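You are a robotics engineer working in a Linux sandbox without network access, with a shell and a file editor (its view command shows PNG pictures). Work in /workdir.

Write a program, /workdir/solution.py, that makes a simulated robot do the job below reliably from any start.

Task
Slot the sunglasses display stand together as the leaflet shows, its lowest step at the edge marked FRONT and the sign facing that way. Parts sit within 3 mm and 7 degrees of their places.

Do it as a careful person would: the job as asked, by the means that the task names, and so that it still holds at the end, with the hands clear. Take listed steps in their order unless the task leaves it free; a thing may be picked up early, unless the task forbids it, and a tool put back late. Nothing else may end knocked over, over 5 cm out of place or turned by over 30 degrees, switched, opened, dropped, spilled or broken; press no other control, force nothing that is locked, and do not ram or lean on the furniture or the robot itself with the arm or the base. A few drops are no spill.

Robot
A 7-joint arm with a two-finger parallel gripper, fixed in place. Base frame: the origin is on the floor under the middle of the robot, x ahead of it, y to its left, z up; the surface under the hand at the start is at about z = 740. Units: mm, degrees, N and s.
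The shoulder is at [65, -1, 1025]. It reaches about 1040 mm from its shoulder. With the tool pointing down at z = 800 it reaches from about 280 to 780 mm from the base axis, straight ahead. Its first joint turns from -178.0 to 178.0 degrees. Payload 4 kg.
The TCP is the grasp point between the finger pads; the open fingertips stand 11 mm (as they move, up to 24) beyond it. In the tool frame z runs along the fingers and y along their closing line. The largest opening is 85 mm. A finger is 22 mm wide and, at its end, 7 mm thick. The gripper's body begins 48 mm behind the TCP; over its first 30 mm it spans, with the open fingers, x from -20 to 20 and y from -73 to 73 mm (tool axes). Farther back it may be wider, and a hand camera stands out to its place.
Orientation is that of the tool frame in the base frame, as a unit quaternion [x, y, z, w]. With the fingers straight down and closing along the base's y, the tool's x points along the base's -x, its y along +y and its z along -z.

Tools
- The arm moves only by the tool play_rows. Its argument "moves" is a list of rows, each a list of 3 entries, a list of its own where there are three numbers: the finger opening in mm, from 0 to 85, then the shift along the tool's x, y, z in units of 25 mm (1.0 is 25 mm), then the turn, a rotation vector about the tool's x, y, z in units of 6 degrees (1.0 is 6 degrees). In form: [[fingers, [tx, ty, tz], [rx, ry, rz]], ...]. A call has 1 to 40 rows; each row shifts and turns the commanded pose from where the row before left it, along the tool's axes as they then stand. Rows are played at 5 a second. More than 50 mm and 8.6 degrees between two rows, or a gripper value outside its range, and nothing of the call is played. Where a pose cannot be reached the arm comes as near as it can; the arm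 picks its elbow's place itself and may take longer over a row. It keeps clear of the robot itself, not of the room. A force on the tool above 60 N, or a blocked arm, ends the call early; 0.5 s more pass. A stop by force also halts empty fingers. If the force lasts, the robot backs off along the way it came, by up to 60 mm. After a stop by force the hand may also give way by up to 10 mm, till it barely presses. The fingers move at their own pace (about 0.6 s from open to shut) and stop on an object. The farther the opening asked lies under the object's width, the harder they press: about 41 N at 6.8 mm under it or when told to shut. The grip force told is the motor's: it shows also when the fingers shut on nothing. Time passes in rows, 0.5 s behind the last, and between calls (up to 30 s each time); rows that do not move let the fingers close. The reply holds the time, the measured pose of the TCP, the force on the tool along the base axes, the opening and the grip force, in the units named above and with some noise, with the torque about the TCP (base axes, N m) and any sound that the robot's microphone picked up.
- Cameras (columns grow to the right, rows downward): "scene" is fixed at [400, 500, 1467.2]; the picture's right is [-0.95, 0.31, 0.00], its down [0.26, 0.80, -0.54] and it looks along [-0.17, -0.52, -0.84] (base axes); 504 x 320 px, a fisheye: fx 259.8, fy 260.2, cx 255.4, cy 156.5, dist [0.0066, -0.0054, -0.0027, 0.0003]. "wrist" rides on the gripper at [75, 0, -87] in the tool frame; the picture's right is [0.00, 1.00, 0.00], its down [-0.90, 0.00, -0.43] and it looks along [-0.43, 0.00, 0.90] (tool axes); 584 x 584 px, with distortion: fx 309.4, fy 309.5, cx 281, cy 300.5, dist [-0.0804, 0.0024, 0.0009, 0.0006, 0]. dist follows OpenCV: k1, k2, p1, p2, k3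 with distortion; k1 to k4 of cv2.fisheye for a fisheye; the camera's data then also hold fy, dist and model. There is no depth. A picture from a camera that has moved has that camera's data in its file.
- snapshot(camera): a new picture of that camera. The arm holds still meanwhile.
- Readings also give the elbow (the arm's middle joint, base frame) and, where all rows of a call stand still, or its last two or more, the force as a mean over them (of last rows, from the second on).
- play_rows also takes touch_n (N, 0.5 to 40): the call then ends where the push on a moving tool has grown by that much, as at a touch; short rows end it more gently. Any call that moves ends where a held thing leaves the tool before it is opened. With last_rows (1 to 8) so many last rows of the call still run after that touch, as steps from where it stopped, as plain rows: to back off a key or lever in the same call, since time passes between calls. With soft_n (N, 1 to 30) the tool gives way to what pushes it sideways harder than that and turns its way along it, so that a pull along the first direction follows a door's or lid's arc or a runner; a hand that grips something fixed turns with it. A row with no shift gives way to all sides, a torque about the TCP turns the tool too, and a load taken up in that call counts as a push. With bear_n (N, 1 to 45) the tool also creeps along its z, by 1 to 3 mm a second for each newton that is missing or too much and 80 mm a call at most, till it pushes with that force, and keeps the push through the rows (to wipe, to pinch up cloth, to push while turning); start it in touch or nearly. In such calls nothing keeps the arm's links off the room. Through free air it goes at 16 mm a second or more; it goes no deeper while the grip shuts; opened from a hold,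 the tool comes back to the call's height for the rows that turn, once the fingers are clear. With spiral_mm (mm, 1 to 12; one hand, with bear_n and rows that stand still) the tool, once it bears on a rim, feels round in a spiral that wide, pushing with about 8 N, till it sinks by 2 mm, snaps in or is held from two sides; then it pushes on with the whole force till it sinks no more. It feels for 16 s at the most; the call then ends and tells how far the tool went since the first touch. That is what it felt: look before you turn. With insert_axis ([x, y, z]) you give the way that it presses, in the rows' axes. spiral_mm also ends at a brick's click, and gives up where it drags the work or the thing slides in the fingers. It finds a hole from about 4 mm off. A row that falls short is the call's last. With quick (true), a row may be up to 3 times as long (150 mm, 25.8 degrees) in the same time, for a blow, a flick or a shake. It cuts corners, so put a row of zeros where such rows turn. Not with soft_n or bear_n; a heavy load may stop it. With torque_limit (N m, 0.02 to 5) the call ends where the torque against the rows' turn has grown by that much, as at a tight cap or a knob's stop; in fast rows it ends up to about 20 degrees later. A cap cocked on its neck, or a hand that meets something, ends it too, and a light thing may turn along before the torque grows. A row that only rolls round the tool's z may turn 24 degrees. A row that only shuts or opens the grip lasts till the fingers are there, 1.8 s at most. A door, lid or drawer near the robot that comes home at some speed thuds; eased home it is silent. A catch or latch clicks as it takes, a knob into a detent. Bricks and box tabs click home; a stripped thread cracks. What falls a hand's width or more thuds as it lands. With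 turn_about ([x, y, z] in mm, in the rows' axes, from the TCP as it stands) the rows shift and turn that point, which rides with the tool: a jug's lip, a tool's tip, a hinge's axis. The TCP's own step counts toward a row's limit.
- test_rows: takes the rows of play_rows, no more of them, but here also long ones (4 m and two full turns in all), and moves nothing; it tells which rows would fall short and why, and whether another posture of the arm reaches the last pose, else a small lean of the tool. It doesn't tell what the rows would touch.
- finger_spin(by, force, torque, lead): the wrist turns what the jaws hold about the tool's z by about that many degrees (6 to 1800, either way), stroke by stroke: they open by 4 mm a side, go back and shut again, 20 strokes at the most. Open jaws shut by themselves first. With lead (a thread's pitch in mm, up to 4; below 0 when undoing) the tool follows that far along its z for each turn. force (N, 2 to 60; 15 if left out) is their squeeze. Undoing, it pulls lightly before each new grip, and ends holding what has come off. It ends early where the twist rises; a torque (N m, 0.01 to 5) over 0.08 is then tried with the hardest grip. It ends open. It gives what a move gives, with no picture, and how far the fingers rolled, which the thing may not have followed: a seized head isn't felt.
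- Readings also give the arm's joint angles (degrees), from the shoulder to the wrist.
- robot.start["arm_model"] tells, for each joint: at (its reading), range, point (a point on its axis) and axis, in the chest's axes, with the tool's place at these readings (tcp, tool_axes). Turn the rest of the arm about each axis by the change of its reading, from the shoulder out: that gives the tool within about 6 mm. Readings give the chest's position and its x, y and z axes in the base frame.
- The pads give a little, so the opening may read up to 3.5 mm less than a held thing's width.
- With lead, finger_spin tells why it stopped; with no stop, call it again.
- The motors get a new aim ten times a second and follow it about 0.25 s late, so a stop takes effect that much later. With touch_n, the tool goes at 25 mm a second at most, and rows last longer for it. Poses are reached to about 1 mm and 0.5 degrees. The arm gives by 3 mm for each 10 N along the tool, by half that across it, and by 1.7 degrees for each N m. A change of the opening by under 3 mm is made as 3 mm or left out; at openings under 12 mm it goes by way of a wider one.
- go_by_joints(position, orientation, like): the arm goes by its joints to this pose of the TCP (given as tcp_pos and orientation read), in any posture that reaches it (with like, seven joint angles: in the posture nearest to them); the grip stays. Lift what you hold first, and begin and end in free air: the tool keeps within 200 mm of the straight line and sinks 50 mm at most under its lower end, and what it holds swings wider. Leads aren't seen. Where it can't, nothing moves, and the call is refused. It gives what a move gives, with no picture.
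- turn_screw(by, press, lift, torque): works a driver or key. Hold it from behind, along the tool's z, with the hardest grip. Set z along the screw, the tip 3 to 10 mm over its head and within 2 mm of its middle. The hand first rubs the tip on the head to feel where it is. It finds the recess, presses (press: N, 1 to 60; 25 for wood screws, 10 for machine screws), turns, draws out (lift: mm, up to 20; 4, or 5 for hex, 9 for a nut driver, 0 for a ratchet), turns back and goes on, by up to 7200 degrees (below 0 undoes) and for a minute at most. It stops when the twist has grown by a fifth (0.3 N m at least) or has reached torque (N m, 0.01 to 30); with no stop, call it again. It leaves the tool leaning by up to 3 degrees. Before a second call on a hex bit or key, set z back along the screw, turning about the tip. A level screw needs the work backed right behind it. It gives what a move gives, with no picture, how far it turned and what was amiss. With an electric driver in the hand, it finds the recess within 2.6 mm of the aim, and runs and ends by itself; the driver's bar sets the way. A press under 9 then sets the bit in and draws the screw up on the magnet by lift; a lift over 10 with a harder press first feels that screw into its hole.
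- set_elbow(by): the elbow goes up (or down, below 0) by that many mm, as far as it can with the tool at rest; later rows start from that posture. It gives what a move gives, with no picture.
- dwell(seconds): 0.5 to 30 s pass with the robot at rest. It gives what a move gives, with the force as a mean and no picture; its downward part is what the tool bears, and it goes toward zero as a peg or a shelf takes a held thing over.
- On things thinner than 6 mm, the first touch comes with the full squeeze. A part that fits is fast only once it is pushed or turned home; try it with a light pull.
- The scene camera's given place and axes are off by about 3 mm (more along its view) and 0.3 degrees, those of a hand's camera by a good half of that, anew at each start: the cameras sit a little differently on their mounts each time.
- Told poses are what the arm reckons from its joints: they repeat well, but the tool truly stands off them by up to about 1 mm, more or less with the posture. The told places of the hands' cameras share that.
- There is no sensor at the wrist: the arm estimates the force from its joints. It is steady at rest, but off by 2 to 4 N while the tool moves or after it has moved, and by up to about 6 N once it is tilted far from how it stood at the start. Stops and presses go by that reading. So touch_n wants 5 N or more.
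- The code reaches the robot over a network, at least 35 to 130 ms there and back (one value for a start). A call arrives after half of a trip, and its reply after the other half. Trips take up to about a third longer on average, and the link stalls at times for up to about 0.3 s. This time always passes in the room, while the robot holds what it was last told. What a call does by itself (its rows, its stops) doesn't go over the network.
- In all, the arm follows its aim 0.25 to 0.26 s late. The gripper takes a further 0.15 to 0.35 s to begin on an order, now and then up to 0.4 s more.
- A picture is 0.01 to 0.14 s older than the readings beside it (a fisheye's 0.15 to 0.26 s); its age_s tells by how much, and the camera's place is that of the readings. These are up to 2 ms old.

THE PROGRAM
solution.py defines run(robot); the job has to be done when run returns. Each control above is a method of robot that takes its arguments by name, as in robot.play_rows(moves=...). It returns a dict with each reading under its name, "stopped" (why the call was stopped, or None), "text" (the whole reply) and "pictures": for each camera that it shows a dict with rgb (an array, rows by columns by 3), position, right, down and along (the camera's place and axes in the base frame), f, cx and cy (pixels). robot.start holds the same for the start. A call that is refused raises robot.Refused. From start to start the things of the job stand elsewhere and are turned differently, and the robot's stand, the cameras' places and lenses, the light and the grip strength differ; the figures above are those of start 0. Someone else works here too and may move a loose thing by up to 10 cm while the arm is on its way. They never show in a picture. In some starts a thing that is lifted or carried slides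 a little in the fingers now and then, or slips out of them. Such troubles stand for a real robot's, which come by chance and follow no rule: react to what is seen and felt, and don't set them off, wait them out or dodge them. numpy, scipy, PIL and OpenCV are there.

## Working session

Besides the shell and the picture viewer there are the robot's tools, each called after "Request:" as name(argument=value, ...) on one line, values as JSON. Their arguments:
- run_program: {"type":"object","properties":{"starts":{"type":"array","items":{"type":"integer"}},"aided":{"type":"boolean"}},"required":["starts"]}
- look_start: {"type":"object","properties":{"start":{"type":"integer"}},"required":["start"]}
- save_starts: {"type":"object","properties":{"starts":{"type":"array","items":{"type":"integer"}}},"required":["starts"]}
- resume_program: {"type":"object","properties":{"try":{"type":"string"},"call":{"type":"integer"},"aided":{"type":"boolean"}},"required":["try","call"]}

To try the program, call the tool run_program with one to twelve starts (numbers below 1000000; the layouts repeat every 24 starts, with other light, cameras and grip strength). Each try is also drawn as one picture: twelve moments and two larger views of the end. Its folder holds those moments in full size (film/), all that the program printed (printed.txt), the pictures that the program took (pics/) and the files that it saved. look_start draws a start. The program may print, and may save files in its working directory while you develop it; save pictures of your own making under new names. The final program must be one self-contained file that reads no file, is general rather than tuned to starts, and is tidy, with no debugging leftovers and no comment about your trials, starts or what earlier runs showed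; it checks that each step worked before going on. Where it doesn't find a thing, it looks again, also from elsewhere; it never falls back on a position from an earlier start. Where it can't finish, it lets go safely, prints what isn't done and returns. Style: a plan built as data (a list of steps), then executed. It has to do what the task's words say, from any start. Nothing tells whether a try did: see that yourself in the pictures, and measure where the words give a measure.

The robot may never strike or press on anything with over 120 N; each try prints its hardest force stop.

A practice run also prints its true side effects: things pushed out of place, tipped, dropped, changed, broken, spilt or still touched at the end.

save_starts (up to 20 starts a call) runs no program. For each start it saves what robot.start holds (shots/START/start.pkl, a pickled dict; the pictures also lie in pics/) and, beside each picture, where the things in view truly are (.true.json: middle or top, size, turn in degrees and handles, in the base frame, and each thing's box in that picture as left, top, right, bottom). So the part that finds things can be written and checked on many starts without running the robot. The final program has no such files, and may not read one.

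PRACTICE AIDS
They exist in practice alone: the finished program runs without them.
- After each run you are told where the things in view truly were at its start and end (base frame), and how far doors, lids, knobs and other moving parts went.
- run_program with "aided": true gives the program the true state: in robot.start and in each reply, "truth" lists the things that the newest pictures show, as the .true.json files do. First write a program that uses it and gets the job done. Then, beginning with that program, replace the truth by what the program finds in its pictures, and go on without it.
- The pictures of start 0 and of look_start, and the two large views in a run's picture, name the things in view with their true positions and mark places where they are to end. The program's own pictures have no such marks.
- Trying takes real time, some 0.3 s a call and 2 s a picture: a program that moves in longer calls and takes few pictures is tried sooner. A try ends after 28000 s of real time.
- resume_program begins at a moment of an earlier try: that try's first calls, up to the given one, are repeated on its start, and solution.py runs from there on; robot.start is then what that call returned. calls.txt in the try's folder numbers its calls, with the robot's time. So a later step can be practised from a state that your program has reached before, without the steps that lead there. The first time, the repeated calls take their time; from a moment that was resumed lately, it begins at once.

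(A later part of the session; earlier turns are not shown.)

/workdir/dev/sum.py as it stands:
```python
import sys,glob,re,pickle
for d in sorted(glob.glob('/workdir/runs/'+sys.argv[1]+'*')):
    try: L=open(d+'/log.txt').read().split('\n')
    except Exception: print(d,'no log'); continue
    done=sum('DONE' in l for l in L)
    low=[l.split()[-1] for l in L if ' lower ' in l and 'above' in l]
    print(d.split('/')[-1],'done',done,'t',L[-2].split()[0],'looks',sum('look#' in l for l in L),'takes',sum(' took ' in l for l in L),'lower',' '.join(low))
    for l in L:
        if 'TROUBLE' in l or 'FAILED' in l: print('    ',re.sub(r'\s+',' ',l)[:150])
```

```bash
cd /workdir; cat src/40_arm.py src/45_plan.py src/50_scene.py
```

```text
# ---------------------------------------------------------------- the arm

TOUCH = 6.0


class Kinematics:
    """The arm with its elbow straight above the line from shoulder to wrist."""

    def __init__(self, start):
        model = start["arm_model"]
        points = np.array(model["point"]) + start["chest position"]
        self.shoulder = np.r_[points[0, :2], points[1, 2]]
        self.upper = np.linalg.norm(points[3] - self.shoulder)
        self.fore = np.linalg.norm(points[5] - points[3])
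        self.hand = np.linalg.norm(np.array(model["tcp"]) - model["point"][5])
        self.ranges = np.array(model["range"], float)

    def bearing(self, point):
        return yaw_of(point[:2] - self.shoulder[:2])

    def wrist(self, tool):
        return tool[:3, 3] - self.hand * tool[:3, 2]

    def slack(self, tool):
        """How much farther the arm could stretch."""
        return self.upper + self.fore - np.linalg.norm(self.wrist(tool) - self.shoulder)

    def joints(self, tool):
        """Joint angles for a tool pose; None near a joint's end or with the wrist almost straight."""
        line = self.wrist(tool) - self.shoulder
        cosine = (line @ line - self.upper ** 2 - self.fore ** 2) / (2 * self.upper * self.fore)
        if self.slack(tool) < 6 or cosine < -1:
            return None
        bend = np.arccos(cosine)
        rise = np.arctan2(self.fore * np.sin(bend), self.upper + self.fore * cosine)
        pitch, bend = np.degrees([np.arctan2(np.hypot(*line[:2]), line[2]) - rise, bend])
        forearm = flat(0, 0, 0, yaw_of(line)) @ pose(turn=(0, pitch + bend, 0))
        left = forearm[:3, :3].T @ tool[:3, :3] @ np.diag([-1.0, -1.0, 1.0])
        roll, spin = yaw_of(left[:, 2]), yaw_of(left[2] * (-1, 1, 1))
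        tilt = np.degrees(np.arccos(left[2, 2].clip(-1, 1)))
        joints = np.array([yaw_of(line), pitch, 0, bend, -roll, tilt, -spin])
        room = np.minimum(joints - self.ranges[:, 0], self.ranges[:, 1] - joints)
        return joints if tilt > 18 and (room > (10, 5, 0, 3, 35, 3, 25)).all() else None

    def forearm(self, tool, joints):
        """Points along the forearm."""
        elbow = apply(flat(*self.shoulder, joints[0]) @ pose(turn=(0, joints[1], 0)), Z * self.upper)
        return np.linspace(elbow, self.wrist(tool), 8)


class Arm:
    """Moves the hand and keeps track of its pose, its aim and its opening."""

    def __init__(self, robot):
        self.robot = robot
        self.model = Kinematics(robot.start)
        self.correction = np.eye(4)
        self.order = 85.0
        self.note(robot.start)
        self.aim = self.tool

    def note(self, reply):
        self.reading = reply
        self.tool = pose_of(Rotation.from_quat(reply["orientation"]).as_matrix(), reply["tcp_pos"])
        self.opening = reply["grip_width"]
        self.elbow = reply["elbow"]
        return reply["stopped"]

    def play(self, poses, **options):
        """Plays one row to each pose; gives the reason for a stop, or None."""
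        for first in range(0, len(poses), 40):
            batch = [self.aim] + poses[first:first + 40]
            steps = [inverse(a) @ b for a, b in zip(batch, batch[1:])]
            rows = [[float(self.order), (s[:3, 3] / 25).tolist(), (turn_of(s) / 6).tolist()]
                    for s in steps]
            stopped = self.note(self.robot.play_rows(moves=rows, **options))
            self.aim = batch[-1]
            if stopped and "row's line" in stopped:
                self.aim = min((between(a, b, k) for a, b in zip(batch, batch[1:])
                                for k in np.linspace(0, 1, 11)), key=lambda p: gap(p, self.tool)[0])
            elif stopped or options.keys() & {"bear_n", "soft_n"}:
                self.aim = self.tool
            if stopped:
                return stopped
        return None

    def glide(self, goal, step, **options):
        distance, angle = gap(self.aim, goal)
        count = int(max(distance / step, angle / 7)) + 1
        return self.play([between(self.aim, goal, (k + 1) / count) for k in range(count)], **options)

    def move(self, goal, step=30.0, **options):
        """A straight move through free air, which has to arrive."""
        for _ in range(2):
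            stopped = self.glide(goal, step=step, **options)
            distance, angle = gap(self.tool, goal)
            if stopped:
                raise Trouble(f"a move was {stopped}")
            if distance < 2 and angle < 1.2:
                self.aim = between(self.aim, self.tool, 0.15)
                return
            self.aim = self.tool
        raise Trouble("the hand did not get to its place")

    def follow(self, path):
        """Goes along a path in short stretches, and keeps the elbow up."""
        for goal in path:
            start = self.aim
            distance, angle = gap(start, goal)
            count = int(max(distance / 450, angle / 60)) + 1
            for k in range(count):
                self.move(between(start, goal, (k + 1) / count))
                joints = self.model.joints(self.tool)
                if joints is not None and self.elbow[2] < self.model.forearm(self.tool, joints)[0, 2] - 25:
                    self.note(self.robot.set_elbow(by=150))

    def feel(self, goal, step=2.0):
        """Goes slowly toward the goal; tells whether something was touched."""
        stopped = self.glide(goal, step=step, touch_n=TOUCH)
        if stopped and "force" not in stopped:
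            raise Trouble(f"a move was {stopped}")
        return bool(stopped)

    def holds(self, width):
        return abs(self.opening - width) < 3.5 and self.reading["finger_force"] > 8

    def grip(self, opening):
        self.order = opening
        self.play([self.aim])

    def swing(self, goal):
        """Goes by the joints, into the posture with the elbow up."""
        self.note(self.robot.go_by_joints(
            position=goal[:3, 3].tolist(), like=self.model.joints(goal).tolist(),
            orientation=Rotation.from_matrix(goal[:3, :3]).as_quat().tolist()))
        self.aim = goal if gap(goal, self.tool)[0] < 3 else self.tool

    def look(self):
        view = View(self.robot.snapshot(camera="wrist")["pictures"]["wrist"], self.tool, self.opening)
        view.camera = view.told @ self.correction
        return view
# ---------------------------------------------------------------- kinds of parts and the plan

Grasp = collections.namedtuple("Grasp", "hand width opening cost")
Kind = collections.namedtuple("Kind", "name shape colours grasps entry reversible")
Step = collections.namedtuple("Step", "name kind place onto")


def pinch(tips, width, opening, cost):
    """A grasp from the pose of the shut fingertips in the part's frame."""
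    return Grasp(tips @ pose((0, 0, -fingertip(width))), width, opening, cost)


def face_grasps(spots, width, openings):
    """Grasps from above on a part's two faces, with the fingertips at the spots (x, z)."""
    grasps = [pinch(hand_pose((x, 0, z + abs(lean) / 5), yaw, lean), width, opening,
                    abs(x) / 5 + abs(lean) / 4 + (openings[0] - opening))
              for (x, z), lean, yaw, opening in
              itertools.product(spots, (0, 12, -12, 24, 34), (180, 0), openings)]
    return sorted(grasps, key=lambda grasp: grasp.cost)


def post_grasps():
    """Grasps on the edges of a side's post, leaning for the sake of reach."""
    return [Grasp(hand_pose((66, 0, 160), yaw, lean), 24, 40, cost) for cost, (yaw, lean) in
            enumerate(((90, 28), (90, 36), (90, 18), (-90, -20), (90, 5), (-90, 5), (-90, 25)))]


def rest_handles():
    """Grasps from all round on a nose rest, by its gables, by its flanks or by its ends."""
    pairs = ((flat(0, 0, 17), 20, 0), (flat(0, 0, 13, 90), 22, 1), (pose((0, 0, 20), (90, 0, 0)), 40, 12))
    return [pinch(frame @ hand_pose((0, 0, 0), yaw, lean) @ pose((0, 0, depth)), width, width + 9,
                  cost + 1.5 * (5 - depth))
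            for (frame, width, cost), yaw, lean, depth in
            itertools.product(pairs, (0, 180), range(0, 360, 5), (5, 2.5, 0, -2.5))]


def rest_kind(colour):
    return Kind(f"{colour} nose rest", REST, (colour,), face_grasps([(0, 22)], 20, (30, 26)), 20, True)


def across(step):
    """Where a rail or the sign sits in the notches of one of the sides' steps."""
    _, y, top = STEPS[step]
    return flat(0, y, SIDE_FOOT + top + CROSS_FOOT)


SIDE_KIND = Kind("side", SIDE, ("teal",), post_grasps(), 12, False)
RAIL_KIND = Kind("rail", RAIL, ("black", "brown"), face_grasps(
    [(x, 4) for x in (0, -14, 14, -27, 27)] + [(x, 12.5) for x in (-45, 45)], 6, (18, 14)), 30, True)
SIGN_KIND = Kind("sign", SIGN, (), face_grasps([(0, 38), (-25, 38), (25, 38)], 6, (18,)), 30, False)
REST_KINDS = [rest_kind(colour) for colour in ("red", "yellow", "blue")]
REST_HANDLES = rest_handles()
ON_SEAT = flat(0, 0, SEAT - REST_SLOT)
SIDES = ("left side", "right side")

# The leaflet's steps, with each part's place in the frame of the base, whose FRONT is toward -y.
PLAN = [
    Step("left side", SIDE_KIND, flat(-SPAN, 0, SIDE_FOOT, 90), ()),
    Step("right side", SIDE_KIND, flat(SPAN, 0, SIDE_FOOT, 90), ()),
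    Step("lowest rail", RAIL_KIND, across(0), SIDES),
    Step("middle rail", RAIL_KIND, across(1), SIDES),
    Step("top rail", RAIL_KIND, across(2), SIDES),
    Step("red nose rest", REST_KINDS[0], across(0) @ ON_SEAT, ("lowest rail",)),
    Step("yellow nose rest", REST_KINDS[1], across(1) @ ON_SEAT, ("middle rail",)),
    Step("blue nose rest", REST_KINDS[2], across(2) @ ON_SEAT, ("top rail",)),
    Step("sign", SIGN_KIND, across(3), SIDES),
]
# ---------------------------------------------------------------- the scene and ways through it

APPROACH = 60.0
LIFT = 32.0
WAY_ROOM = 15.0
TIGHT_ROOM = 1.2
LEANS = (-38.0, 64.0)
FOREARM_RADIUS = 52.0
HALF_TURN = flat(0, 0, 0, 180)
TABLE = Shape([], [box((-1500, 1500), (-1500, 1500), (-300, 0))])
WALL = Shape([], [box((0, 300), (-1500, 1500), (-300, 1500))])
COLUMN = Shape([], [box((-75, 75), (-75, 75), (-300, 90))])


class Thing:
    """Something in the scene. A part has a kind; in the hand it has a grasp and a hold, which is
    its pose in the tool's frame; in the stand it has the step that put it there."""

    def __init__(self, shape, place, kind=None):
        self.shape, self.place, self.kind = shape, place, kind
        self.grasp = self.hold = self.target = self.step = None
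        self.measured = False

    @property
    def middle(self):
        return apply(self.place, self.shape.middle)


def lean_of(tool):
    """The hand's lean toward the camera's side, and its lean along the fingers' closing line."""
    return np.degrees([np.arctan2(tool[2, 0], -tool[2, 2]), np.arcsin(tool[2, 1].clip(-1, 1))])


def way_length(one, other):
    distance, angle = gap(one, other)
    return distance + 3.0 * angle


class Scene:
    """What is known of the things around the arm."""

    def __init__(self, model):
        self.model = model
        self.fixtures = {"table": Thing(TABLE, flat(0, 0, TABLE_Z)),
                         "column": Thing(COLUMN, pose(model.shoulder))}
        self.loose, self.built, self.load = [], {}, None
        self.table_frame = self.table_extent = None

    @property
    def base(self):
        return self.fixtures["base"]

    @property
    def stand(self):
        return [self.base] + list(self.built.values())

    def others(self, *without):
        things = [*self.fixtures.values(), *self.loose, *self.built.values()]
        return [(thing.shape, thing.place) for thing in things if thing not in without]

    def missing(self, kind):
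        """Whether the plan needs more parts of a kind than are known."""
        parts = [*self.loose, *self.built.values(), *filter(None, [self.load])]
        return sum(step.kind is kind for step in PLAN) > sum(part.kind is kind for part in parts)

    def on_table(self, points, margin=0.0):
        local = apply(inverse(self.table_frame), points)[..., :2]
        return ((local > self.table_extent[0] + margin) & (local < self.table_extent[1] - margin)).all(-1)

    def levels(self, point):
        """The heights on which a thing at about this point may rest."""
        levels = [TABLE_Z]
        for thing in self.fixtures.values():
            top = {BASE: BASE_TOP, RAIL_BOARD: BOARD_TOP, SIDE_BOARD: BOARD_TOP}.get(thing.shape)
            if top and (np.abs(apply(inverse(thing.place), point)[:2]) < thing.shape.high[:2] + 15).all():
                levels.append(TABLE_Z + top)
        return levels

    def goal(self, step):
        """Where a step's part belongs, given how the parts under it stand."""
        goals = [part.place @ inverse(part.step.place) @ step.place
                 for part in map(self.built.get, step.onto)] or [self.base.place @ step.place]
        return between(goals[0], goals[-1], 0.5)

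    def goals(self, step):
        goal = self.goal(step)
        return [goal, goal @ HALF_TURN] if step.kind.reversible else [goal]

    def room(self, tool, opening, limit, part=None, hold=None):
        """The room around hand and forearm, and around the part if it is held; -1 out of reach."""
        joints = self.model.joints(tool)
        if joints is None:
            return -1.0
        others = self.others(part)
        limit = clearance(hand_hull(round(opening)), tool, others, limit, TIGHT_ROOM / 2)
        if hold is not None and limit > 0:
            limit = clearance(part.shape, tool @ hold, others, limit, TIGHT_ROOM / 2)
        forearm = self.model.forearm(tool, joints)
        for shape, place in others:
            if shape is not COLUMN and limit > 0:
                limit = shape.nearness(apply(inverse(place), forearm), limit + FOREARM_RADIUS) - FOREARM_RADIUS
        return limit

    # ---- paths

    def waypoints(self, ends):
        points = []
        for end in ends:
            inward = -heading(self.model.bearing(end[:3, 3]))
            upright = hand_pose(end[:3, 3], yaw_of(np.cross(Z, end[:3, 1])))
            for tool in [end, upright] if gap(end, upright)[1] > 10 else [end]:
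                points += [shifted(tool, rise * Z + pull * inward)
                           for rise in (0, 45, 100, 170, 250) for pull in (0, 90, 190) if rise or pull]
        for bearing in np.linspace(*[self.model.bearing(end[:3, 3]) for end in ends], 3):
            middle = self.model.shoulder + 400 * heading(bearing) + 50 * Z
            points += [hand_pose(middle, bearing + turn) for turn in (-70, 0, 70)]
        return points

    def path(self, start, goal, opening):
        """The shortest clear path over waypoints; only the legs that it would use are checked."""
        load = (self.load, self.load.hold) if self.load else ()
        ends = [(end[:3, 3], self.room(end, opening, WAY_ROOM, *load)) for end in (start, goal)]
        nodes = [start, goal] + self.waypoints((start, goal))

        def clear(tool):
            need = min(WAY_ROOM, *(max(room - 1.5, 0.1) + max(np.linalg.norm(tool[:3, 3] - point) / 5 - 7, 0)
                                   for point, room in ends))
            return self.room(tool, opening, need + 0.5, *load) >= need

        @functools.cache
        def node_clear(k):
            return k < 2 or clear(nodes[k])

        @functools.cache
        def leg_clear(i, j):
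            count = int(way_length(nodes[i], nodes[j]) / 16) + 2
            tools = [between(nodes[i], nodes[j], k / count) for k in range(1, count)]
            coarse_first = sorted(range(len(tools)), key=lambda k: -((k + 1) & -(k + 1)))
            if not all(clear(tools[k]) for k in coarse_first):
                return False
            return len(tools) < 2 or np.abs(np.diff([self.model.joints(t) for t in tools], axis=0)).max() < 22

        lengths = np.zeros((len(nodes), len(nodes)))
        for i, j in itertools.combinations(range(len(nodes)), 2):
            lengths[i, j] = lengths[j, i] = way_length(nodes[i], nodes[j]) + 60
        for _ in range(1500):
            _, toward = dijkstra(lengths, indices=1, return_predecessors=True)
            if toward[0] < 0:
                break
            order = [0]
            while order[-1] != 1:
                order.append(toward[order[-1]])
            if blocked := [k for k in order if not node_clear(k)]:
                lengths[blocked] = lengths[:, blocked] = 0
            elif leg := next((leg for leg in zip(order, order[1:]) if not leg_clear(*sorted(leg))), None):
                lengths[leg] = lengths[leg[::-1]] = 0
            else:
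                return [nodes[k] for k in order[1:]]
        raise Trouble("there is no clear way for the hand")

    def viewpoints(self, target, distance, aside, start, opening):
        """Hand poses from which the camera sees the target past the fingers, the nearest first."""
        ahead = apply(MOUNT, distance * unit((aside, -0.3, 1)))
        bearing = self.model.bearing(target)
        tools = [(hand_pose(target, bearing + turn, lean) @ pose(-ahead), abs(turn) + 4 * abs(lean - 15))
                 for turn in range(-120, 121, 30) for lean in (15, 0, 30, 45)]
        load = (self.load, self.load.hold) if self.load else ()
        for tool, _ in sorted(tools, key=lambda item: 2 * item[1] + way_length(start, item[0])):
            if self.room(tool, opening, 21, *load) > 20:
                yield tool

    # ---- grasps

    def station_room(self, part, place, grasp, rise):
        """The room for the open hand to come to a part at a place, and to raise it from there."""
        tool, room = place @ grasp.hand, 7.0
        raised = shifted(tool, rise * Z)
        if any(self.model.joints(t) is None for t in (raised, tool @ pose(-APPROACH * Z))):
            return -1.0
        for back in (0, 20, 40, APPROACH):
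            if room > 0:
                room = self.room(tool @ pose(-back * Z), grasp.opening, room, part)
        return self.room(raised, grasp.width, room, part, inverse(grasp.hand)) if room > 0 else room

    def best_transfer(self, part, place, grasps, targets, rise):
        """The grasp and the target that suit best, or None; targets(grasp) lists the targets."""
        best, least = None, np.inf
        for grasp in grasps:
            if grasp.cost >= least:
                break
            here = self.station_room(part, place, grasp, LIFT)
            for target in targets(grasp) if here > TIGHT_ROOM else ():
                room = min(here, self.station_room(part, target, grasp, rise))
                cost = grasp.cost + 3 * (7 - room)
                if room > TIGHT_ROOM and cost < least:
                    best, least = (grasp, target), cost
                if room > min(here - 0.01, 4):
                    break
        return best

    def insertion(self, part, place, step):
        """A grasp that takes the part from a place into the stand, and its place there."""
        if place[2, 2] < 0.9:
            return None
        return self.best_transfer(part, place, part.kind.grasps, lambda _: self.goals(step),
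                                  part.kind.entry + 10)

    def free_spots(self, part):
        """Points on the table with room around them, the handiest first."""
        grid = itertools.product(np.arange(-450, 500, 45), np.arange(-185, 150, 45))
        spots = [apply(self.table_frame, (x, y, 0)) for x, y in grid]
        others = self.others(part, self.fixtures["table"])
        spots = [p for p in spots if self.on_table(p, 38) and clearance(REST, pose(p), others, 35) > 34]
        return sorted(spots, key=lambda p: abs(np.linalg.norm((p - self.model.shoulder)[:2]) - 450)
                      + 0.3 * np.linalg.norm(p - part.middle))[:10]

    def spread(self, stance_, spots):
        return [flat(*spot, yaw) @ stance_ for spot in spots for yaw in range(0, 360, 30)]

    def handles(self, place, *also):
        """A rest's grasps with which the hand stays upright enough at all of these places."""
        def cost(grasp):
            leans = np.array([lean_of(p @ grasp.hand) for p in (place, *also)])
            if (leans[:, 0] < LEANS[0]).any() or (leans[:, 0] > LEANS[1]).any() or np.abs(leans[:, 1]).max() > 22:
                return np.inf
            return grasp.cost + (np.abs(leans[:, 0] - 10) ** 2).sum() / 200

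        grasps = [grasp._replace(cost=cost(grasp)) for grasp in REST_HANDLES]
        return sorted((grasp for grasp in grasps if grasp.cost < np.inf), key=lambda grasp: grasp.cost)

    def standing_up(self, part, place, spots):
        """A grasp and a place that leave a lying rest on its foot, or so near that it settles."""
        axis = unit(np.cross(place[2, :3], Z))
        for tilt in (8, 16):
            upright = stance(REST, tilt * axis)
            if found := self.best_transfer(part, place, self.handles(place, upright)[:24],
                                           lambda _: self.spread(upright, spots), LIFT):
                return found
        return None

    def shifting(self, part, step, spots):
        """A grasp and a place that leave a rest as it lies, but where it can be got at better."""
        same = max((s @ turn for s in REST_STANCES for turn in (pose(), HALF_TURN)),
                   key=lambda s: s[2, :3] @ part.place[2, :3])
        useful = (place for place in self.spread(same, spots[:3]) if self.insertion(part, place, step)
                  or place[2, 2] < 0.9 and self.standing_up(part, place, spots))
        targets = list(itertools.islice(useful, 4))
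        return self.best_transfer(part, part.place, self.handles(part.place, same)[:150],
                                  lambda _: targets, LIFT)

    def regrasp(self, part, step):
        """The next move that brings a rest toward being taken from above."""
        spots = self.free_spots(part)
        lying = part.place[2, 2] < 0.9
        return lying and self.standing_up(part, part.place, spots) or self.shifting(part, step, spots)
```

```bash
cd /workdir; cat src/60_survey.py src/70_job.py
```

```text
# ---------------------------------------------------------------- looking about

LOOKING_OPENING = 30
REST_AREA = 700.0


def fit(sights, doubt, pivot, search=True):
    """Moves things together onto their edges; sights lists (view, shape, place, other things).

    Gives the move, which is a shift and a turn about the pivot's axes, and the match.
    """
    def move(values):
        return pivot @ pose(values[:3], values[3:]) @ inverse(pivot)

    def model(values):
        moved = move(values)
        return [inverse(view.camera) @ moved @ place for view, _, place, _ in sights]

    match = align([(view, shape, others) for view, shape, _, others in sights], model, doubt, search)
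    return move(match.values), match


class Surveyor:
    """Takes pictures from where they tell most, and keeps the scene up to date with them."""

    def __init__(self, arm, scene):
        self.arm, self.scene = arm, scene
        self.palette = None
        self.calibrated = False

    def travel(self, goal):
        self.arm.follow(self.scene.path(self.arm.aim, goal, self.arm.opening))

    def look_at(self, target, distance, asides=(0,), suits=lambda eye: True):
        tools = (tool for aside in asides for tool in
                 self.scene.viewpoints(target, distance, aside, self.arm.aim, self.arm.opening))
        tool = next((tool for tool in tools if suits((tool @ MOUNT)[:3, 3])), None)
        if tool is None:
            raise Trouble("there is no place to look from")
        self.travel(tool)
        return self.arm.look()

    def hiders(self, view, thing=None):
        """What may stand between the camera and a thing."""
        load = self.scene.load
        hiders = [(shape, place, 0.8) for shape, place in self.scene.others(thing) if len(shape.points)]
        hiders.append((hand_shape(round(view.opening)), view.tool, 2.0))
        return hiders + ([(load.shape, view.tool @ load.hold, 2.0)] if load and load is not thing else [])

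    def measure(self, things, views, doubt, search=True, least=0.6):
        """Corrects the places of things that move together, if their edges are found.

        The doubt is along and about level axes, with x along the first thing's length.
        """
        sights = [(view, thing.shape, thing.place, self.hiders(view, thing))
                  for view in views for thing in things]
        pivot = flat(*things[0].middle, yaw_of(things[0].place[:, 0]))
        move, match = fit(sights, doubt, pivot, search)
        match.good = match.points > 12 and match.share > least
        for thing in things if match.good else ():
            thing.place = move @ thing.place
        return match

    # ---- the table and what stands on it

    def find_table(self):
        """Looks around from above until the base shows."""
        arm, shoulder = self.arm, self.arm.model.shoulder
        arm.order = LOOKING_OPENING
        arm.move(shifted(arm.aim, max(shoulder[2] + 55 - arm.aim[2, 3], 0) * Z))
        start = arm.model.bearing(arm.aim[:3, 3])
        for turn in (0, 35, -35, 70, -70):
            arm.swing(hand_pose(shoulder + 380 * heading(start + turn) + 65 * Z, start + turn, 15))
            view = arm.look()
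            self.palette = Palette(view)
            if self.palette.table is not None and self.find_base([view]):
                self.scene.table_frame = self.scene.base.place
                self.find_wall([view])
                return
        raise Trouble("the base is not in sight")

    def find_base(self, views):
        """Places the base and what is built on it; which end is FRONT is read later."""
        scene = self.scene
        places = find_patches(self.palette, views, "brown", TABLE_Z + BASE_TOP, ((-105, 105), (-88, 88)),
                              ((-125, 125), (-108, 108)), range(0, 180, 3))
        known = "base" in scene.fixtures
        if known and self.measure(scene.stand, views, (4, 4, 0, 0, 0, 1), least=0.65).good:
            return True
        for place in places:
            behind = scene.base.place[:3, 1] if known else place[:3, 3] - scene.model.shoulder
            place = place if place[:3, 1] @ behind > 0 else place @ HALF_TURN
            move = place @ inverse(scene.fixtures.setdefault("base", Thing(BASE, place)).place)
            for thing in scene.stand:
                thing.place = move @ thing.place
            self.measure(scene.stand, views, (5, 5, 0, 0, 0, 1.5))
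        return bool(places)

    def find_wall(self, views):
        """The table stands against a wall at its right, so the arm keeps to this side of it."""
        scene = self.scene
        extent = table_extent(self.palette, views, scene.table_frame)
        if scene.table_extent is not None:
            extent = np.array([np.minimum(extent[0], scene.table_extent[0]),
                               np.maximum(extent[1], scene.table_extent[1])])
        scene.table_extent = extent
        scene.fixtures["wall"] = Thing(WALL, scene.table_frame @ pose(X * (extent[1, 0] - 10)))

    def find_fixtures(self, views):
        scene = self.scene
        yaw = round(yaw_of(scene.table_frame[:, 0]))
        for place in find_patches(self.palette, views, "white", TABLE_Z, ((-210, 210), (0, 24)),
                                  ((-226, 226), (-24, 24)), range(yaw - 30, yaw + 31, 2), area=scene.on_table):
            scene.fixtures["leaflet"] = Thing(LEAFLET, place)
            self.measure([scene.fixtures["leaflet"]], views, (15, 4, 0, 0, 0, 1.5), least=0.5)
        for place in find_patches(self.palette, views, "wood", TABLE_Z + BOARD_TOP, ((-125, 125),) * 2,
                                  ((-145, 145),) * 2, range(yaw - 45, yaw + 45, 3), 2, scene.on_table):
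            left = apply(inverse(scene.table_frame), place[:3, 3])[0] < 0
            name, shape = ("side board", SIDE_BOARD) if left else ("rail board", RAIL_BOARD)
            scene.fixtures[name] = Thing(shape, place)
            self.measure([scene.fixtures[name]], views, (5, 5, 0, 0, 0, 1.5), least=0.4)

    def survey(self):
        """Looks over the whole table and finds the loose things on it anew."""
        scene, views = self.scene, []
        if scene.table_frame is None:
            self.find_table()
        for spot in ((-330, -20), (0, 20), (310, -30)):
            views.append(self.look_at(apply(scene.table_frame, (*spot, 0)), 440))
            self.find_wall(views[-1:])
        scene.loose = []
        if not self.find_base(views):
            raise Trouble("the base is not in sight")
        self.find_fixtures(views)
        self.find_plates(views)
        for kind in REST_KINDS:
            if scene.missing(kind):
                self.spot_rest(kind, views)
        if not self.calibrated:
            self.calibrate()

    def calibrate(self):
        """Finds how the camera sits on the hand, and FRONT, from three views of the base."""
        base, views = self.scene.base, []
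        bearing = self.arm.model.bearing(base.middle)
        for yaw in bearing + np.array([-85, 0, 85]):
            self.travel(hand_pose(base.middle + 125 * Z - 40 * heading(yaw), yaw))
            views.append(self.arm.look())

        def moved(values):
            return base.place @ pose(values[:3], values[3] * Z)

        def model(values):
            return [inverse(view.told @ pose(values[4:7], values[7:])) @ moved(values) for view in views]

        match = align([(view, BASE, self.hiders(view, base)) for view in views], model,
                      (3, 3, 0.2, 1, 2, 2, 2, 0.2, 0.2, 0.2))
        if match.share < 0.75:
            raise Trouble("the base is not where it was")
        base.place, self.arm.correction = moved(match.values), pose(match.values[4:7], match.values[7:])
        label = np.array([(x, y, BASE_TOP) for x in range(-34, 35, 2) for y in range(-84, -60, 2)])
        base.place = max((base.place, base.place @ HALF_TURN), key=lambda place: sum(
            self.palette.share(view, apply(place, label), "white") for view in views))
        self.calibrated = True

    # ---- the loose parts

    def find_plates(self, views):
        """Finds the sides, the rails and the sign in the holders of the two boards."""
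        scene = self.scene
        holders = [("side board", SIGN_KIND, SIGN_HOLDER)]
        holders += [("side board", SIDE_KIND, y) for y in SIDE_HOLDERS]
        holders += [("rail board", RAIL_KIND, y) for y in RAIL_HOLDERS]
        for board, kind, y in holders:
            if board in scene.fixtures and scene.missing(kind):
                place = scene.fixtures[board].place @ flat(0, y, BOARD_TOP)
                turns = (pose(), HALF_TURN) if kind is SIDE_KIND else (pose(),)
                parts = [Thing(kind.shape, place @ turn, kind) for turn in turns]
                matches = [self.measure([part], views, (5, 2, 0, 0.3, 0, 1), least=0.5) for part in parts]
                match, part = max(zip(matches, parts), key=lambda pair: pair[0].share)
                if match.good:
                    scene.loose.append(part)

    def blob(self, view, colour, near=None):
        """A rest's patch in a view, on the table and not among the prints on leaflet or sign."""
        prints = [(shape, place, 2.0) for shape, place in self.scene.others() if shape in (LEAFLET, SIGN)]

        def allowed(point):
            close = near is None or np.linalg.norm(point - near) < 60
            return close and self.scene.on_table(point, -20) and view.unhidden(point[None], prints)[0]

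        return find_blob(self.palette, view, colour, REST_AREA, allowed)

    def spot_rest(self, kind, views):
        """Adds a rest to the scene, roughly, if the views show it."""
        blobs = [blob for view in views if (blob := self.blob(view, kind.colours[0]))]
        if blobs:
            point = max(blobs, key=lambda blob: blob.area).point
            blobs = [blob for blob in blobs if np.linalg.norm(blob.point - point) < 50]
            _, place = silhouette_places(blobs, REST, REST_STANCES, self.scene.levels(point))[0]
            self.scene.loose.append(Thing(REST, place, kind))

    def inspect(self, rest):
        """Finds just how a rest stands or lies, from close views in different directions."""
        blobs, eyes, point = [], [], rest.middle

        def fresh(eye):
            return all(unit(eye - point) @ unit(other - point) < 0.88 for other in eyes)

        for _ in range(4):
            view = self.look_at(point, 190, (0.3, -0.3, 0, 0.6, -0.6), fresh)
            eyes.append(view.eye)
            if blob := self.blob(view, rest.kind.colours[0]):
                if np.linalg.norm(blob.point - point) > 35:
                    blobs, eyes = [], eyes[-1:]
                blobs, point = blobs + [blob], blob.point
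            if len(blobs) > 1 and self.settle(rest, blobs):
                return
        raise Trouble(f"the {rest.kind.name} is not where it was")

    def settle(self, rest, blobs):
        """Gives a rest the place that suits its outline and its edges; it may lean on something."""
        views, guess, outcomes = [blob.view for blob in blobs], rest.place, []
        places = silhouette_places(blobs, REST, REST_STANCES, self.scene.levels(blobs[-1].point))
        for (_, place), loose in itertools.product(places[:6], (False, True)):
            rest.place = place
            doubt = (1.5, 1.5, 2, 5, 5, 4) if loose else (1.2, 1.2, 0.2, 0.2, 0.2, 4)
            share = self.measure([rest], views, doubt, least=0).share
            outline = np.mean([blob.score(apply(rest.place, REST.corners)) for blob in blobs])
            outcomes.append((share + 0.5 * outline - 0.08 * loose, rest.place))
        score, place = max(outcomes, key=lambda outcome: outcome[0])
        rest.measured = score > 0.93
        rest.place = place if rest.measured else guess
        return rest.measured

    def watch_rests(self, view):
        """Notes any loose rest that the view shows away from where it was."""
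        for rest in [part for part in self.scene.loose if part.shape is REST]:
            blob = self.blob(view, rest.kind.colours[0])
            if blob and np.linalg.norm(np.cross(rest.middle - view.eye, view.rays(blob.centre)[0])) > 20:
                self.scene.loose.remove(rest)
                self.spot_rest(rest.kind, [view])

    def read_sign(self, sign):
        """Turns the sign's pose so that its print is toward -y."""
        x, z = np.meshgrid(np.arange(-54, 54), np.arange(14, 60))
        face = np.dstack([x, np.full(x.shape, -HALF), z])
        for _ in range(2):
            view = self.look_at(sign.middle, 230, (0, 0.6, -0.6),
                                lambda eye: apply(inverse(sign.place), eye)[1] < -110)
            if not self.measure([sign], [view], (4, 3, 0, 0.3, 0, 1)).good:
                raise Trouble("the sign is not where it was")
            shade = view.sample(view.rgb, view.project(apply(sign.place, face))).mean(-1)
            if (shade < 0.7 * np.median(shade, axis=1, keepdims=True)).mean() > 0.025:
                sign.measured = True
                return
            sign.place = sign.place @ HALF_TURN
        raise Trouble("the sign's print does not show")
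# ---------------------------------------------------------------- building

TRIES = 6
NUDGES = ((0, 0), (0, 0), (0.9, 0.6), (-0.9, -0.6), (0.9, -0.6), (-0.9, 0.6))


class Builder:
    """Carries out the steps of the plan."""

    def __init__(self, robot):
        self.arm = Arm(robot)
        self.scene = Scene(self.arm.model)
        self.eyes = Surveyor(self.arm, self.scene)
        self.lost = True

    def carry_out(self, step):
        """Tries a step until its part is seen in place; tells whether it is."""
        for _ in range(TRIES):
            try:
                if self.lost:
                    self.recover()
                if step.name not in self.scene.built:
                    self.insert(self.scene.load or self.fetch(step), step)
                self.check(step)
                return True
            except Trouble as trouble:
                print(f"{step.name}: {trouble}")
            except self.arm.robot.Refused as refusal:
                print(f"{step.name}: {refusal}")
            self.lost = True
        return False

    def recover(self):
        """Gets the hand clear and looks at everything again."""
        load = self.scene.load
        if load and not self.arm.holds(load.grasp.width):
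            self.scene.load = None
        if self.scene.table_frame is not None:
            if not self.scene.load and self.arm.order == 0:
                self.arm.grip(load.grasp.opening if load else LOOKING_OPENING)
            self.back_off()
        self.eyes.survey()
        self.lost = False

    def back_off(self):
        arm = self.arm
        for goal in (arm.aim @ pose(-40 * Z), shifted(arm.aim, 30 * Z))[::-1 if self.scene.load else 1]:
            if arm.model.joints(goal) is not None:
                arm.move(goal, 8)
                return

    def carry(self, goal):
        """Brings the held part to a place in free air."""
        part = self.scene.load
        self.eyes.travel(goal @ inverse(part.hold))
        self.expect_load()

    def expect_load(self):
        part = self.scene.load
        if not self.arm.holds(part.grasp.width):
            raise Trouble(f"the {part.kind.name} is not in the fingers")

    # ---- taking a part

    def fetch(self, step):
        """Takes the step's part in a grasp that will do for putting it in."""
        scene = self.scene
        for _ in range(10):
            part = next((part for part in scene.loose if part.kind is step.kind), None)
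            if part is None:
                raise Trouble(f"no {step.kind.name} is in sight")
            self.study(part)
            direct = scene.insertion(part, part.place, step)
            transfer = direct or part.shape is REST and scene.regrasp(part, step)
            if not transfer:
                raise Trouble(f"there is no way to take the {step.kind.name}")
            if self.take(part, *transfer):
                if direct:
                    return part
                self.set_down(part)
        raise Trouble(f"the {step.kind.name} could not be got into the right grasp")

    def study(self, part):
        """Looks closely at what matters for a grasp: the sign's face, and the rests nearby."""
        if part.shape is SIGN and not part.measured:
            self.eyes.read_sign(part)
        for rest in [other for other in self.scene.loose if other.shape is REST and not other.measured]:
            if rest is part or clearance(REST, rest.place, [(part.shape, part.place)], 40) < 35:
                self.eyes.inspect(rest)

    def take(self, part, grasp, target):
        """Grips and lifts the part, unless the last look shows that the grasp has to be replanned."""
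        arm, scene, planned = self.arm, self.scene, part.place
        arm.grip(grasp.opening)
        self.eyes.travel(planned @ grasp.hand @ pose(-APPROACH * Z))
        view = arm.look()
        doubt = (0.7, 0.7, 0.1, 0.2, 0.2, 1) if part.shape is REST else (4, 2.5, 0.1, 0.5, 0.1, 1)
        if not self.eyes.measure([part], [view], doubt, least=0.55).good:
            if part.shape is not REST:
                raise Trouble(f"the {part.kind.name} is not where it was")
            part.measured = False
        self.eyes.watch_rests(view)
        if (part not in scene.loose or part.shape is REST and not part.measured
                or gap(planned, part.place)[0] > 8 or scene.station_room(part, part.place, grasp, LIFT) < 0.5):
            return False
        tool = part.place @ grasp.hand
        arm.move(tool @ pose(-46 * Z))
        arm.feel(tool, 4.5)
        if gap(arm.tool, tool)[0] > 2.5:
            raise Trouble(f"the fingers met something on the way to the {part.kind.name}")
        arm.grip(0)
        scene.loose.remove(part)
        part.grasp, part.target, part.hold, scene.load = grasp, target, inverse(arm.tool) @ part.place, part
        part.hold[1, 3] -= apply(part.hold @ grasp.hand, (0, 0, 0))[1]
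        self.expect_load()
        arm.move(shifted(arm.aim, LIFT * Z), 6)
        self.expect_load()
        return True

    def release(self, part):
        self.arm.grip(part.grasp.opening)
        part.place, self.scene.load = self.arm.tool @ part.hold, None
        self.scene.loose.append(part)
        self.arm.move(self.arm.aim @ pose(-APPROACH * Z), 12)

    def set_down(self, rest):
        """Lowers the held rest until it touches the table, and lets go."""
        self.carry(shifted(rest.target, LIFT * Z))
        tool = rest.target @ inverse(rest.hold)
        self.arm.move(shifted(tool, 12 * Z))
        self.arm.feel(shifted(tool, -3 * Z))
        self.release(rest)
        rest.measured = False

    # ---- putting a part in

    def measure_hold(self, part, view):
        """Finds how the part sits in the fingers, between which it may have slid or turned."""
        sight = (view, part.shape, view.tool @ part.hold, self.eyes.hiders(view, part))
        outcomes = []
        for slide, turn in ((0.15, 0.6), (1.2, 2), (5, 6)):
            move, match = fit([sight], (slide, 0.25, slide, 0.5, turn, 0.4), view.tool @ pose(10 * Z))
            outcomes.append((match.share - 0.035 * len(outcomes), inverse(view.tool) @ move @ sight[2]))
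            if match.share > 0.9:
                break
        share, hold = max(outcomes, key=lambda outcome: outcome[0])
        if share < 0.45:
            raise Trouble(f"the {part.kind.name} does not show in the fingers")
        part.hold = hold

    def aim_at(self, part, step):
        """Holds the part just over its place, as the camera shows both; gives that place."""
        scene = self.scene

        def goal():
            return min(scene.goals(step), key=lambda goal: gap(goal, part.target)[1])

        for _ in range(4):
            self.carry(shifted(goal(), (part.kind.entry + 10) * Z))
            view = self.arm.look()
            self.measure_hold(part, view)
            if not self.eyes.measure(scene.stand, [view], (1.5, 1.5, 0, 0, 0, 0.5)).good:
                raise Trouble("the stand is not where it was")
            for name in step.onto:
                self.eyes.measure([scene.built[name]], [view], (0.4, 0.4, 0, 0, 0, 0), search=False)
            distance, angle = gap(view.tool @ part.hold, shifted(goal(), (part.kind.entry + 10) * Z))
            if distance < 3.5 and angle < 2:
                return goal()
        raise Trouble(f"the {part.kind.name} does not come to rest over its place")

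    def insert(self, part, step):
        arm = self.arm
        for nudge in NUDGES:
            goal = self.aim_at(part, step)
            home = goal @ pose((*nudge, 0)) @ inverse(part.hold)
            arm.move(shifted(home, (part.kind.entry + 3) * Z), 6)
            if self.lower(home):
                self.release(part)
                self.scene.loose.remove(part)
                part.place, part.step, self.scene.built[step.name] = goal, step, part
                return
            self.expect_load()
            arm.move(shifted(arm.aim, (home[2, 3] + part.kind.entry + 10 - arm.aim[2, 3]) * Z), 5)
        raise Trouble(f"the {part.kind.name} does not go in")

    def lower(self, home):
        """Feels the held part down, with a light push wherever it stops; tells whether it is home."""
        arm = self.arm
        for _ in range(5):
            arm.feel(shifted(arm.aim, (home[2, 3] - 6 - arm.aim[2, 3]) * Z))
            stop = arm.tool[2, 3]
            arm.glide(shifted(arm.aim, -5 * Z), 1.5)
            sunk = stop - arm.tool[2, 3]
            arm.glide(shifted(arm.aim, (arm.tool[2, 3] - arm.aim[2, 3]) * Z), 3)
            if sunk < 1.2:
                break
        return arm.tool[2, 3] < home[2, 3] + 3.5

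    def check(self, step, view=None):
        """Makes sure by a picture that the step's part sits in its place."""
        scene, part = self.scene, self.scene.built[step.name]
        for look in (self.arm.look, lambda: self.eyes.look_at(part.middle, 260, (0.4, 0))):
            view = look()
            self.eyes.measure(scene.stand, [view], (1, 1, 0, 0, 0, 0.4))
            seen = Thing(part.shape, part.place)
            del scene.built[step.name]
            match = self.eyes.measure([seen], [view], (1, 1, 1, 1, 1, 1), least=0.55)
            distance, angle = gap(seen.place @ pose(part.shape.middle), scene.goal(step) @ pose(part.shape.middle))
            scene.built[step.name] = part
            if match.good and distance < 2.6 and min(angle, 180 - angle) < 5:
                return
        del scene.built[step.name]
        raise Trouble(f"the {step.name} does not sit in its place")

    def finish(self):
        """Lets go of anything still held, and takes the hand away."""
        self.eyes.look_at(self.scene.base.middle, 440)


def run(robot):
    builder = Builder(robot)
    undone = list(itertools.dropwhile(builder.carry_out, PLAN))
    builder.finish()
    print("Not done: " + ", ".join(step.name for step in undone) if undone else "The stand is built.")
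```

```bash
cd /workdir; python3 dev/sum.py 013 | cut -c1-170 | head -80; cat dev/lib.py dev/s.py dev/plantest.py
```

```text
013_start0 done 9 t 393.5 looks 48 takes 11 lower 0.3 0.1 -0.0 0.8 0.4 0.8 1.8 -0.1 -0.2
013_start12 done 7 t 1990.3 looks 240 takes 70 lower -0.1 -0.4 0.7 0.3 0.3 1.3 0.7
      158.0 TROUBLE fetch<carry_out<run<run no rail is in sight
      633.7 TROUBLE fetch<carry_out<run<run the blue nose rest could not be got into the right grasp
      904.9 TROUBLE fetch<carry_out<run<run the blue nose rest could not be got into the right grasp
     1178.3 TROUBLE fetch<carry_out<run<run the blue nose rest could not be got into the right grasp
     1452.5 TROUBLE fetch<carry_out<run<run the blue nose rest could not be got into the right grasp
     1724.3 TROUBLE fetch<carry_out<run<run the blue nose rest could not be got into the right grasp
     1987.7 TROUBLE fetch<carry_out<run<run the blue nose rest could not be got into the right grasp
     1987.7 FAILED blue nose rest
013_start14 done 6 t 352.3 looks 47 takes 6 lower 1.8 2.5 0.7 -0.1 1.2 1.9
      264.1 TROUBLE move<take<fetch<carry_out the hand did not get to its place
      278.5 TROUBLE path<travel<carry<aim_at there is no clear way for the hand
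      295.5 TROUBLE path<travel<carry<aim_at there is no clear way for the hand
      312.3 TROUBLE path<travel<carry<aim_at there is no clear way for the hand
      329.3 TROUBLE path<travel<carry<aim_at there is no clear way for the hand
      346.2 TROUBLE path<travel<carry<aim_at there is no clear way for the hand
      346.2 FAILED yellow nose rest
013_start5 done 1 t 169.6 looks 25 takes 2 lower 0.1
      90.5 TROUBLE aim_at<insert<carry_out<run the stand is not where it was
      99.6 TROUBLE move<follow<travel<look_at a move was stopped in row 11: the held thing left the tool; the commanded pose is now the measured one
      111.3 TROUBLE fetch<carry_out<run<run no side is in sight
      129.0 TROUBLE fetch<carry_out<run<run no side is in sight
      146.5 TROUBLE fetch<carry_out<run<run no side is in sight
      163.4 TROUBLE fetch<carry_out<run<run no side is in sight
      163.4 FAILED right side
013_start7 done 4 t 293.3 looks 40 takes 6 lower 0.1 0.2 0.6 -6.5
      137.2 TROUBLE move<follow<travel<carry a move was stopped in row 5: the held thing left the tool; the commanded pose is now the measured one
      208.8 TROUBLE move<follow<travel<carry a move was stopped in row 7: the held thing left the tool; the commanded pose is now the measured one
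      223.5 TROUBLE fetch<carry_out<run<run no rail is in sight
      238.0 TROUBLE fetch<carry_out<run<run no rail is in sight
      255.7 TROUBLE fetch<carry_out<run<run no rail is in sight
      271.9 TROUBLE fetch<carry_out<run<run no rail is in sight
      287.0 TROUBLE fetch<carry_out<run<run no rail is in sight
      287.0 FAILED top rail
013_start8 done 5 t 382.2 looks 53 takes 5 lower -0.2 11.5 -0.1 0.2 0.2 -0.3
      225.3 TROUBLE fetch<carry_out<run<run there is no way to take the red nose rest
      255.7 TROUBLE fetch<carry_out<run<run there is no way to take the red nose rest
      285.0 TROUBLE fetch<carry_out<run<run there is no way to take the red nose rest
      314.0 TROUBLE fetch<carry_out<run<run there is no way to take the red nose rest
      341.9 TROUBLE fetch<carry_out<run<run there is no way to take the red nose rest
      372.0 TROUBLE fetch<carry_out<run<run there is no way to take the red nose rest
      372.0 FAILED red nose rest
import glob,pickle,json,sys,time
exec('\n\n'.join(open(f).read() for f in sorted(glob.glob('/workdir/src/*.py'))))
def shots(run): return pickle.load(open(f'/workdir/runs/{run}/shots.pkl','rb'))
def draw(view,items,scale=3,crop=None,gamma=0.75):
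    im=(255*(view.rgb[...,::-1]/255.)**gamma).astype('u1')
    im=cv2.resize(im,None,fx=scale,fy=scale,interpolation=cv2.INTER_CUBIC)
    allp=[]
    for it in items:
        shape,place=it[:2]; others=it[2] if len(it)>2 else []
        P=apply(place,shape.points); seen=view.unhidden(P,[(shape,place,-.15)]+others)
        for u in view.project(P[seen]):
            allp.append(u); cv2.circle(im,tuple(np.rint(((u+.5)*scale-.5)*16).astype(int)),16,(255,0,255),-1,cv2.LINE_AA,4)
    if crop=='auto' and allp:
        a=np.array(allp); crop=(*np.maximum(a.min(0)-15,0),*(a.max(0)+15))
    if crop is not None and crop!='auto':
        c=(np.array(crop)*scale).astype(int); im=im[c[1]:c[3],c[0]:c[2]]
    return im
def tile(ims,cols,path='/workdir/dev/a.png'):
    H=max(i.shape[0] for i in ims);W=max(i.shape[1] for i in ims)
    ims=[np.pad(i,((0,H-i.shape[0]),(0,W-i.shape[1]),(0,0))) for i in ims]
    while len(ims)%cols: ims.append(ims[0]*0)
    cv2.imwrite(path,np.vstack([np.hstack(ims[k:k+cols]) for k in range(0,len(ims),cols)]))
np.set_printoptions(precision=2,suppress=True,linewidth=170)
def views(run,idx=None):
    out=[]
    for s in shots(run):
        if 'wrist' in s['pictures']:
            v=View(s['pictures']['wrist']); v.tool=v.told@inverse(MOUNT); v.opening=s.get('grip',85.2); out.append(v)
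    return out if idx is None else [out[i] for i in idx]
def handof(v,m=3): return (hand_shape(round(v.opening)),v.camera@inverse(MOUNT),m)
def fitpart(shape,place,vs,doubt,others=[],search=True):
    c=pose(shape.middle)
    f=lambda x: place@c@pose(x[:3],x[3:6])@inverse(c)
    m=align([(v,shape,[handof(v)]+others) for v in vs],lambda x:[inverse(v.camera)@f(x) for v in vs],doubt,search)
    return f(m.values),m
def calib(vs,place):
    f=lambda x: place@pose(x[:3],(0,0,x[3]))
    def model(x): return [inverse(v.told@pose(x[4:7],x[7:10])@pose(x[10+6*i:13+6*i],x[13+6*i:16+6*i]))@f(x) for i,v in enumerate(vs)]
    m=align([(v,BASE,[handof(v)]) for v in vs],lambda x:model(np.r_[x,np.zeros(6*len(vs))]),[3,3,1,1,2,2,2,.2,.2,.2])
    x0=np.r_[m.values,np.zeros(6*len(vs))]
    m=align([(v,BASE,[handof(v)]) for v in vs],lambda x:model(x0+x),[3,3,1,1,2,2,2,.2,.2,.2]+[.2,.2,.2,.02,.02,.02]*len(vs),False)
    x=x0+m.values
    return f(x),x,m
def calibrated(run,idx,B):
    vs=views(run); P,x,m=calib([vs[i] for i in idx],B)
    for v in vs: v.camera=v.told@pose(x[4:7],x[7:10])
    return vs,P
def edge_report(shape,items,normal=Y,minn=6):
    acc={}
    for v,place,others in items:
        t=Trace(v,shape,place,[handof(v)]+others,5)
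        if not len(t.points): continue
        miss,w=t.nearest(np.zeros(len(t.points)))
        idx=[np.flatnonzero((shape.points==p).all(1))[0] for p in t.points]
        for i,k in enumerate(idx):
            p,tg=shape.points[k],shape.tangents[k]
            n=np.cross(normal,tg)
            if np.linalg.norm(n)<.9 or abs(miss[i])>3 or w[i]<.4: continue
            if np.abs(n).max()<.999: continue
            ax=np.abs(n).argmax(); n=np.eye(3)[ax]
            g=(v.project(apply(place,p+.1*n))-t.pixels[i])@t.normals[i]/.1
            if abs(g)>.6: acc.setdefault(('xyz'[ax],round(p[ax],1)),[]).append(miss[i]/g)
    print('; '.join(f'{k[0]}={k[1]}: {k[1]+np.median(d):.2f} ({len(d)},{np.std(d):.1f})' for k,d in sorted(acc.items()) if len(d)>=minn))
_P0=pickle.load(open('/workdir/shots/0/start.pkl','rb'))['pictures']['wrist']
def tagged(run):
    out=[]
    for s in shots(run):
        v=View(dict(_P0,rgb=s['rgb']),s['tool'],s['opening']); v.camera=s['camera']; v.tag=s['tag']; v.extra=s; out.append(v)
    return out
def startof(s): return pickle.load(open(f'/workdir/shots/{s}/start.pkl','rb'))
def truthof(s):
    T={}
    for f in glob.glob(f'/workdir/shots/{s}/pics/*.true.json'):
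        for t in json.load(open(f))['things']: T[(t['name'],tuple(t['centre']))]=t
    return list(T.values())
def startview(s):
    st=startof(s); return View(st['pictures']['wrist'],pose_of(Rotation.from_quat(st['orientation']).as_matrix(),st['tcp_pos']),85.)
def truth_scene(s,upto=0):
    st=startof(s); sc=Scene(Kinematics(st)); T=truthof(s)
    b=[t for t in T if t['name']=='display base']
    if not b: return None
    B=flat(*b[0]['centre'][:2],740,b[0]['yaw']); sc.fixtures['base']=Thing(BASE,B)
    sc.table_frame=B; sc.table_extent=np.array([[-590,-226],[595,500]]); sc.fixtures['wall']=Thing(WALL,B@pose((595,0,0)))
    P=B@flat(290,-20,0); Q=B@flat(-350,-20,0); L=B@flat(0,205,0)
    for t in T:
        F=flat(*t['centre'][:2],740,t['yaw'])
        if t['name'].startswith('right'): P=F
        if t['name'].startswith('left'): Q=F
        if 'leaflet' in t['name']: L=F@pose((0,-96,0))
    sc.fixtures.update(p=Thing(RAIL_BOARD,P),q=Thing(SIDE_BOARD,Q),l=Thing(LEAFLET,L))
    sc.loose=[Thing(SIDE,Q@flat(0,y,12),SIDE_KIND) for y in SIDE_HOLDERS]+[Thing(RAIL,P@flat(0,y,12),RAIL_KIND) for y in RAIL_HOLDERS]+[Thing(SIGN,Q@flat(0,-80,12),SIGN_KIND)]
    for k in REST_KINDS:
        t=[t for t in T if t['name']==k.name][0]; z=t['centre'][2]
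        i=0 if t['tilt']<20 else 3 if t['tilt']>100 else 2 if z==751 else 1
        sc.loose.append(Thing(REST,flat(*t['centre'][:2],752 if z>765 else 740,t['yaw']+(90 if i==1 else 0))@REST_STANCES[i],k))
    return sc
def show(run,idx,cols=3,size=500,overlay=True,crop=None):
    vs=tagged(run); ims=[]
    for i in idx:
        v=vs[i]; e=v.extra; items=[(globals()[n],p) for n,p,k,l in e['things'] if len(globals()[n].points)]
        if e['load']: items.append((globals()[e['load'][0]],v.tool@e['load'][1]))
        im=draw(v,items if overlay else [],2,crop); im=cv2.resize(im,(size,size*im.shape[0]//im.shape[1]),interpolation=cv2.INTER_AREA)
        cv2.putText(im,f'{i} {v.tag[:28]}',(5,15),0,.5,(0,0,255)); ims.append(im)
    tile(ims,cols)
from lib import *
a=sys.argv[1:]; run=[r.split('/')[-1] for r in glob.glob('/workdir/runs/'+a[0]+'*')][0]
idx=[int(x) for x in a[1:] if x.isdigit()]
show(run,idx,min(3,len(idx)),460 if len(idx)>2 else 700,'raw' not in a)
from lib import *
from multiprocessing import Pool
def one(s):
    sc=truth_scene(s)
    if not sc: return f'{s} -'
    line=f'{s}:'; tool=hand_pose(sc.base.place[:3,3]+(0,0,250),sc.model.bearing(sc.base.place[:3,3]))
    for step in PLAN:
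        part=[p for p in sc.loose if p.kind is step.kind][0]; t0=time.time()
        for k in range(4):
            f=sc.insertion(part,part.place,step); fin=bool(f)
            if not f and part.shape is REST: f=sc.regrasp(part,step)
            if not f: line+=' FAIL'; break
            g,target=f
            try:
                p1=sc.path(tool,part.place@g.hand@pose(-APPROACH*Z),g.opening)
                sc.loose.remove(part); sc.load=part; part.hold=inverse(g.hand)
                p2=sc.path(shifted(part.place@g.hand,LIFT*Z),shifted(target@g.hand,(part.kind.entry+10 if fin else LIFT)*Z),g.width)
            except Trouble: line+=' NOPATH'; p1=p2=[]
            line+=f" {'' if fin else '*'}{lean_of(part.place@g.hand)[0]:.0f}"+('' if fin else f">{lean_of(target@g.hand)[0]:.0f}w{g.width}")+f"({len(p1)}{len(p2)})"
            sc.load=None; tool=target@g.hand@pose(-APPROACH*Z); part.place=target
            if fin: break
            if target[2,2]>.9: part.place=flat(*target[:2,3],740,yaw_of(target[:,0]))
            if part not in sc.loose: sc.loose.append(part)
        if part in sc.loose: sc.loose.remove(part)
        part.place=sc.goal(step); part.step=step; sc.built[step.name]=part; line+=f'[{time.time()-t0:.0f}s]' if time.time()-t0>4 else ''; line+=' |'
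    return line
for l in Pool(2).map(one,[int(a) for a in sys.argv[1:]] or range(24)): print(l)
```

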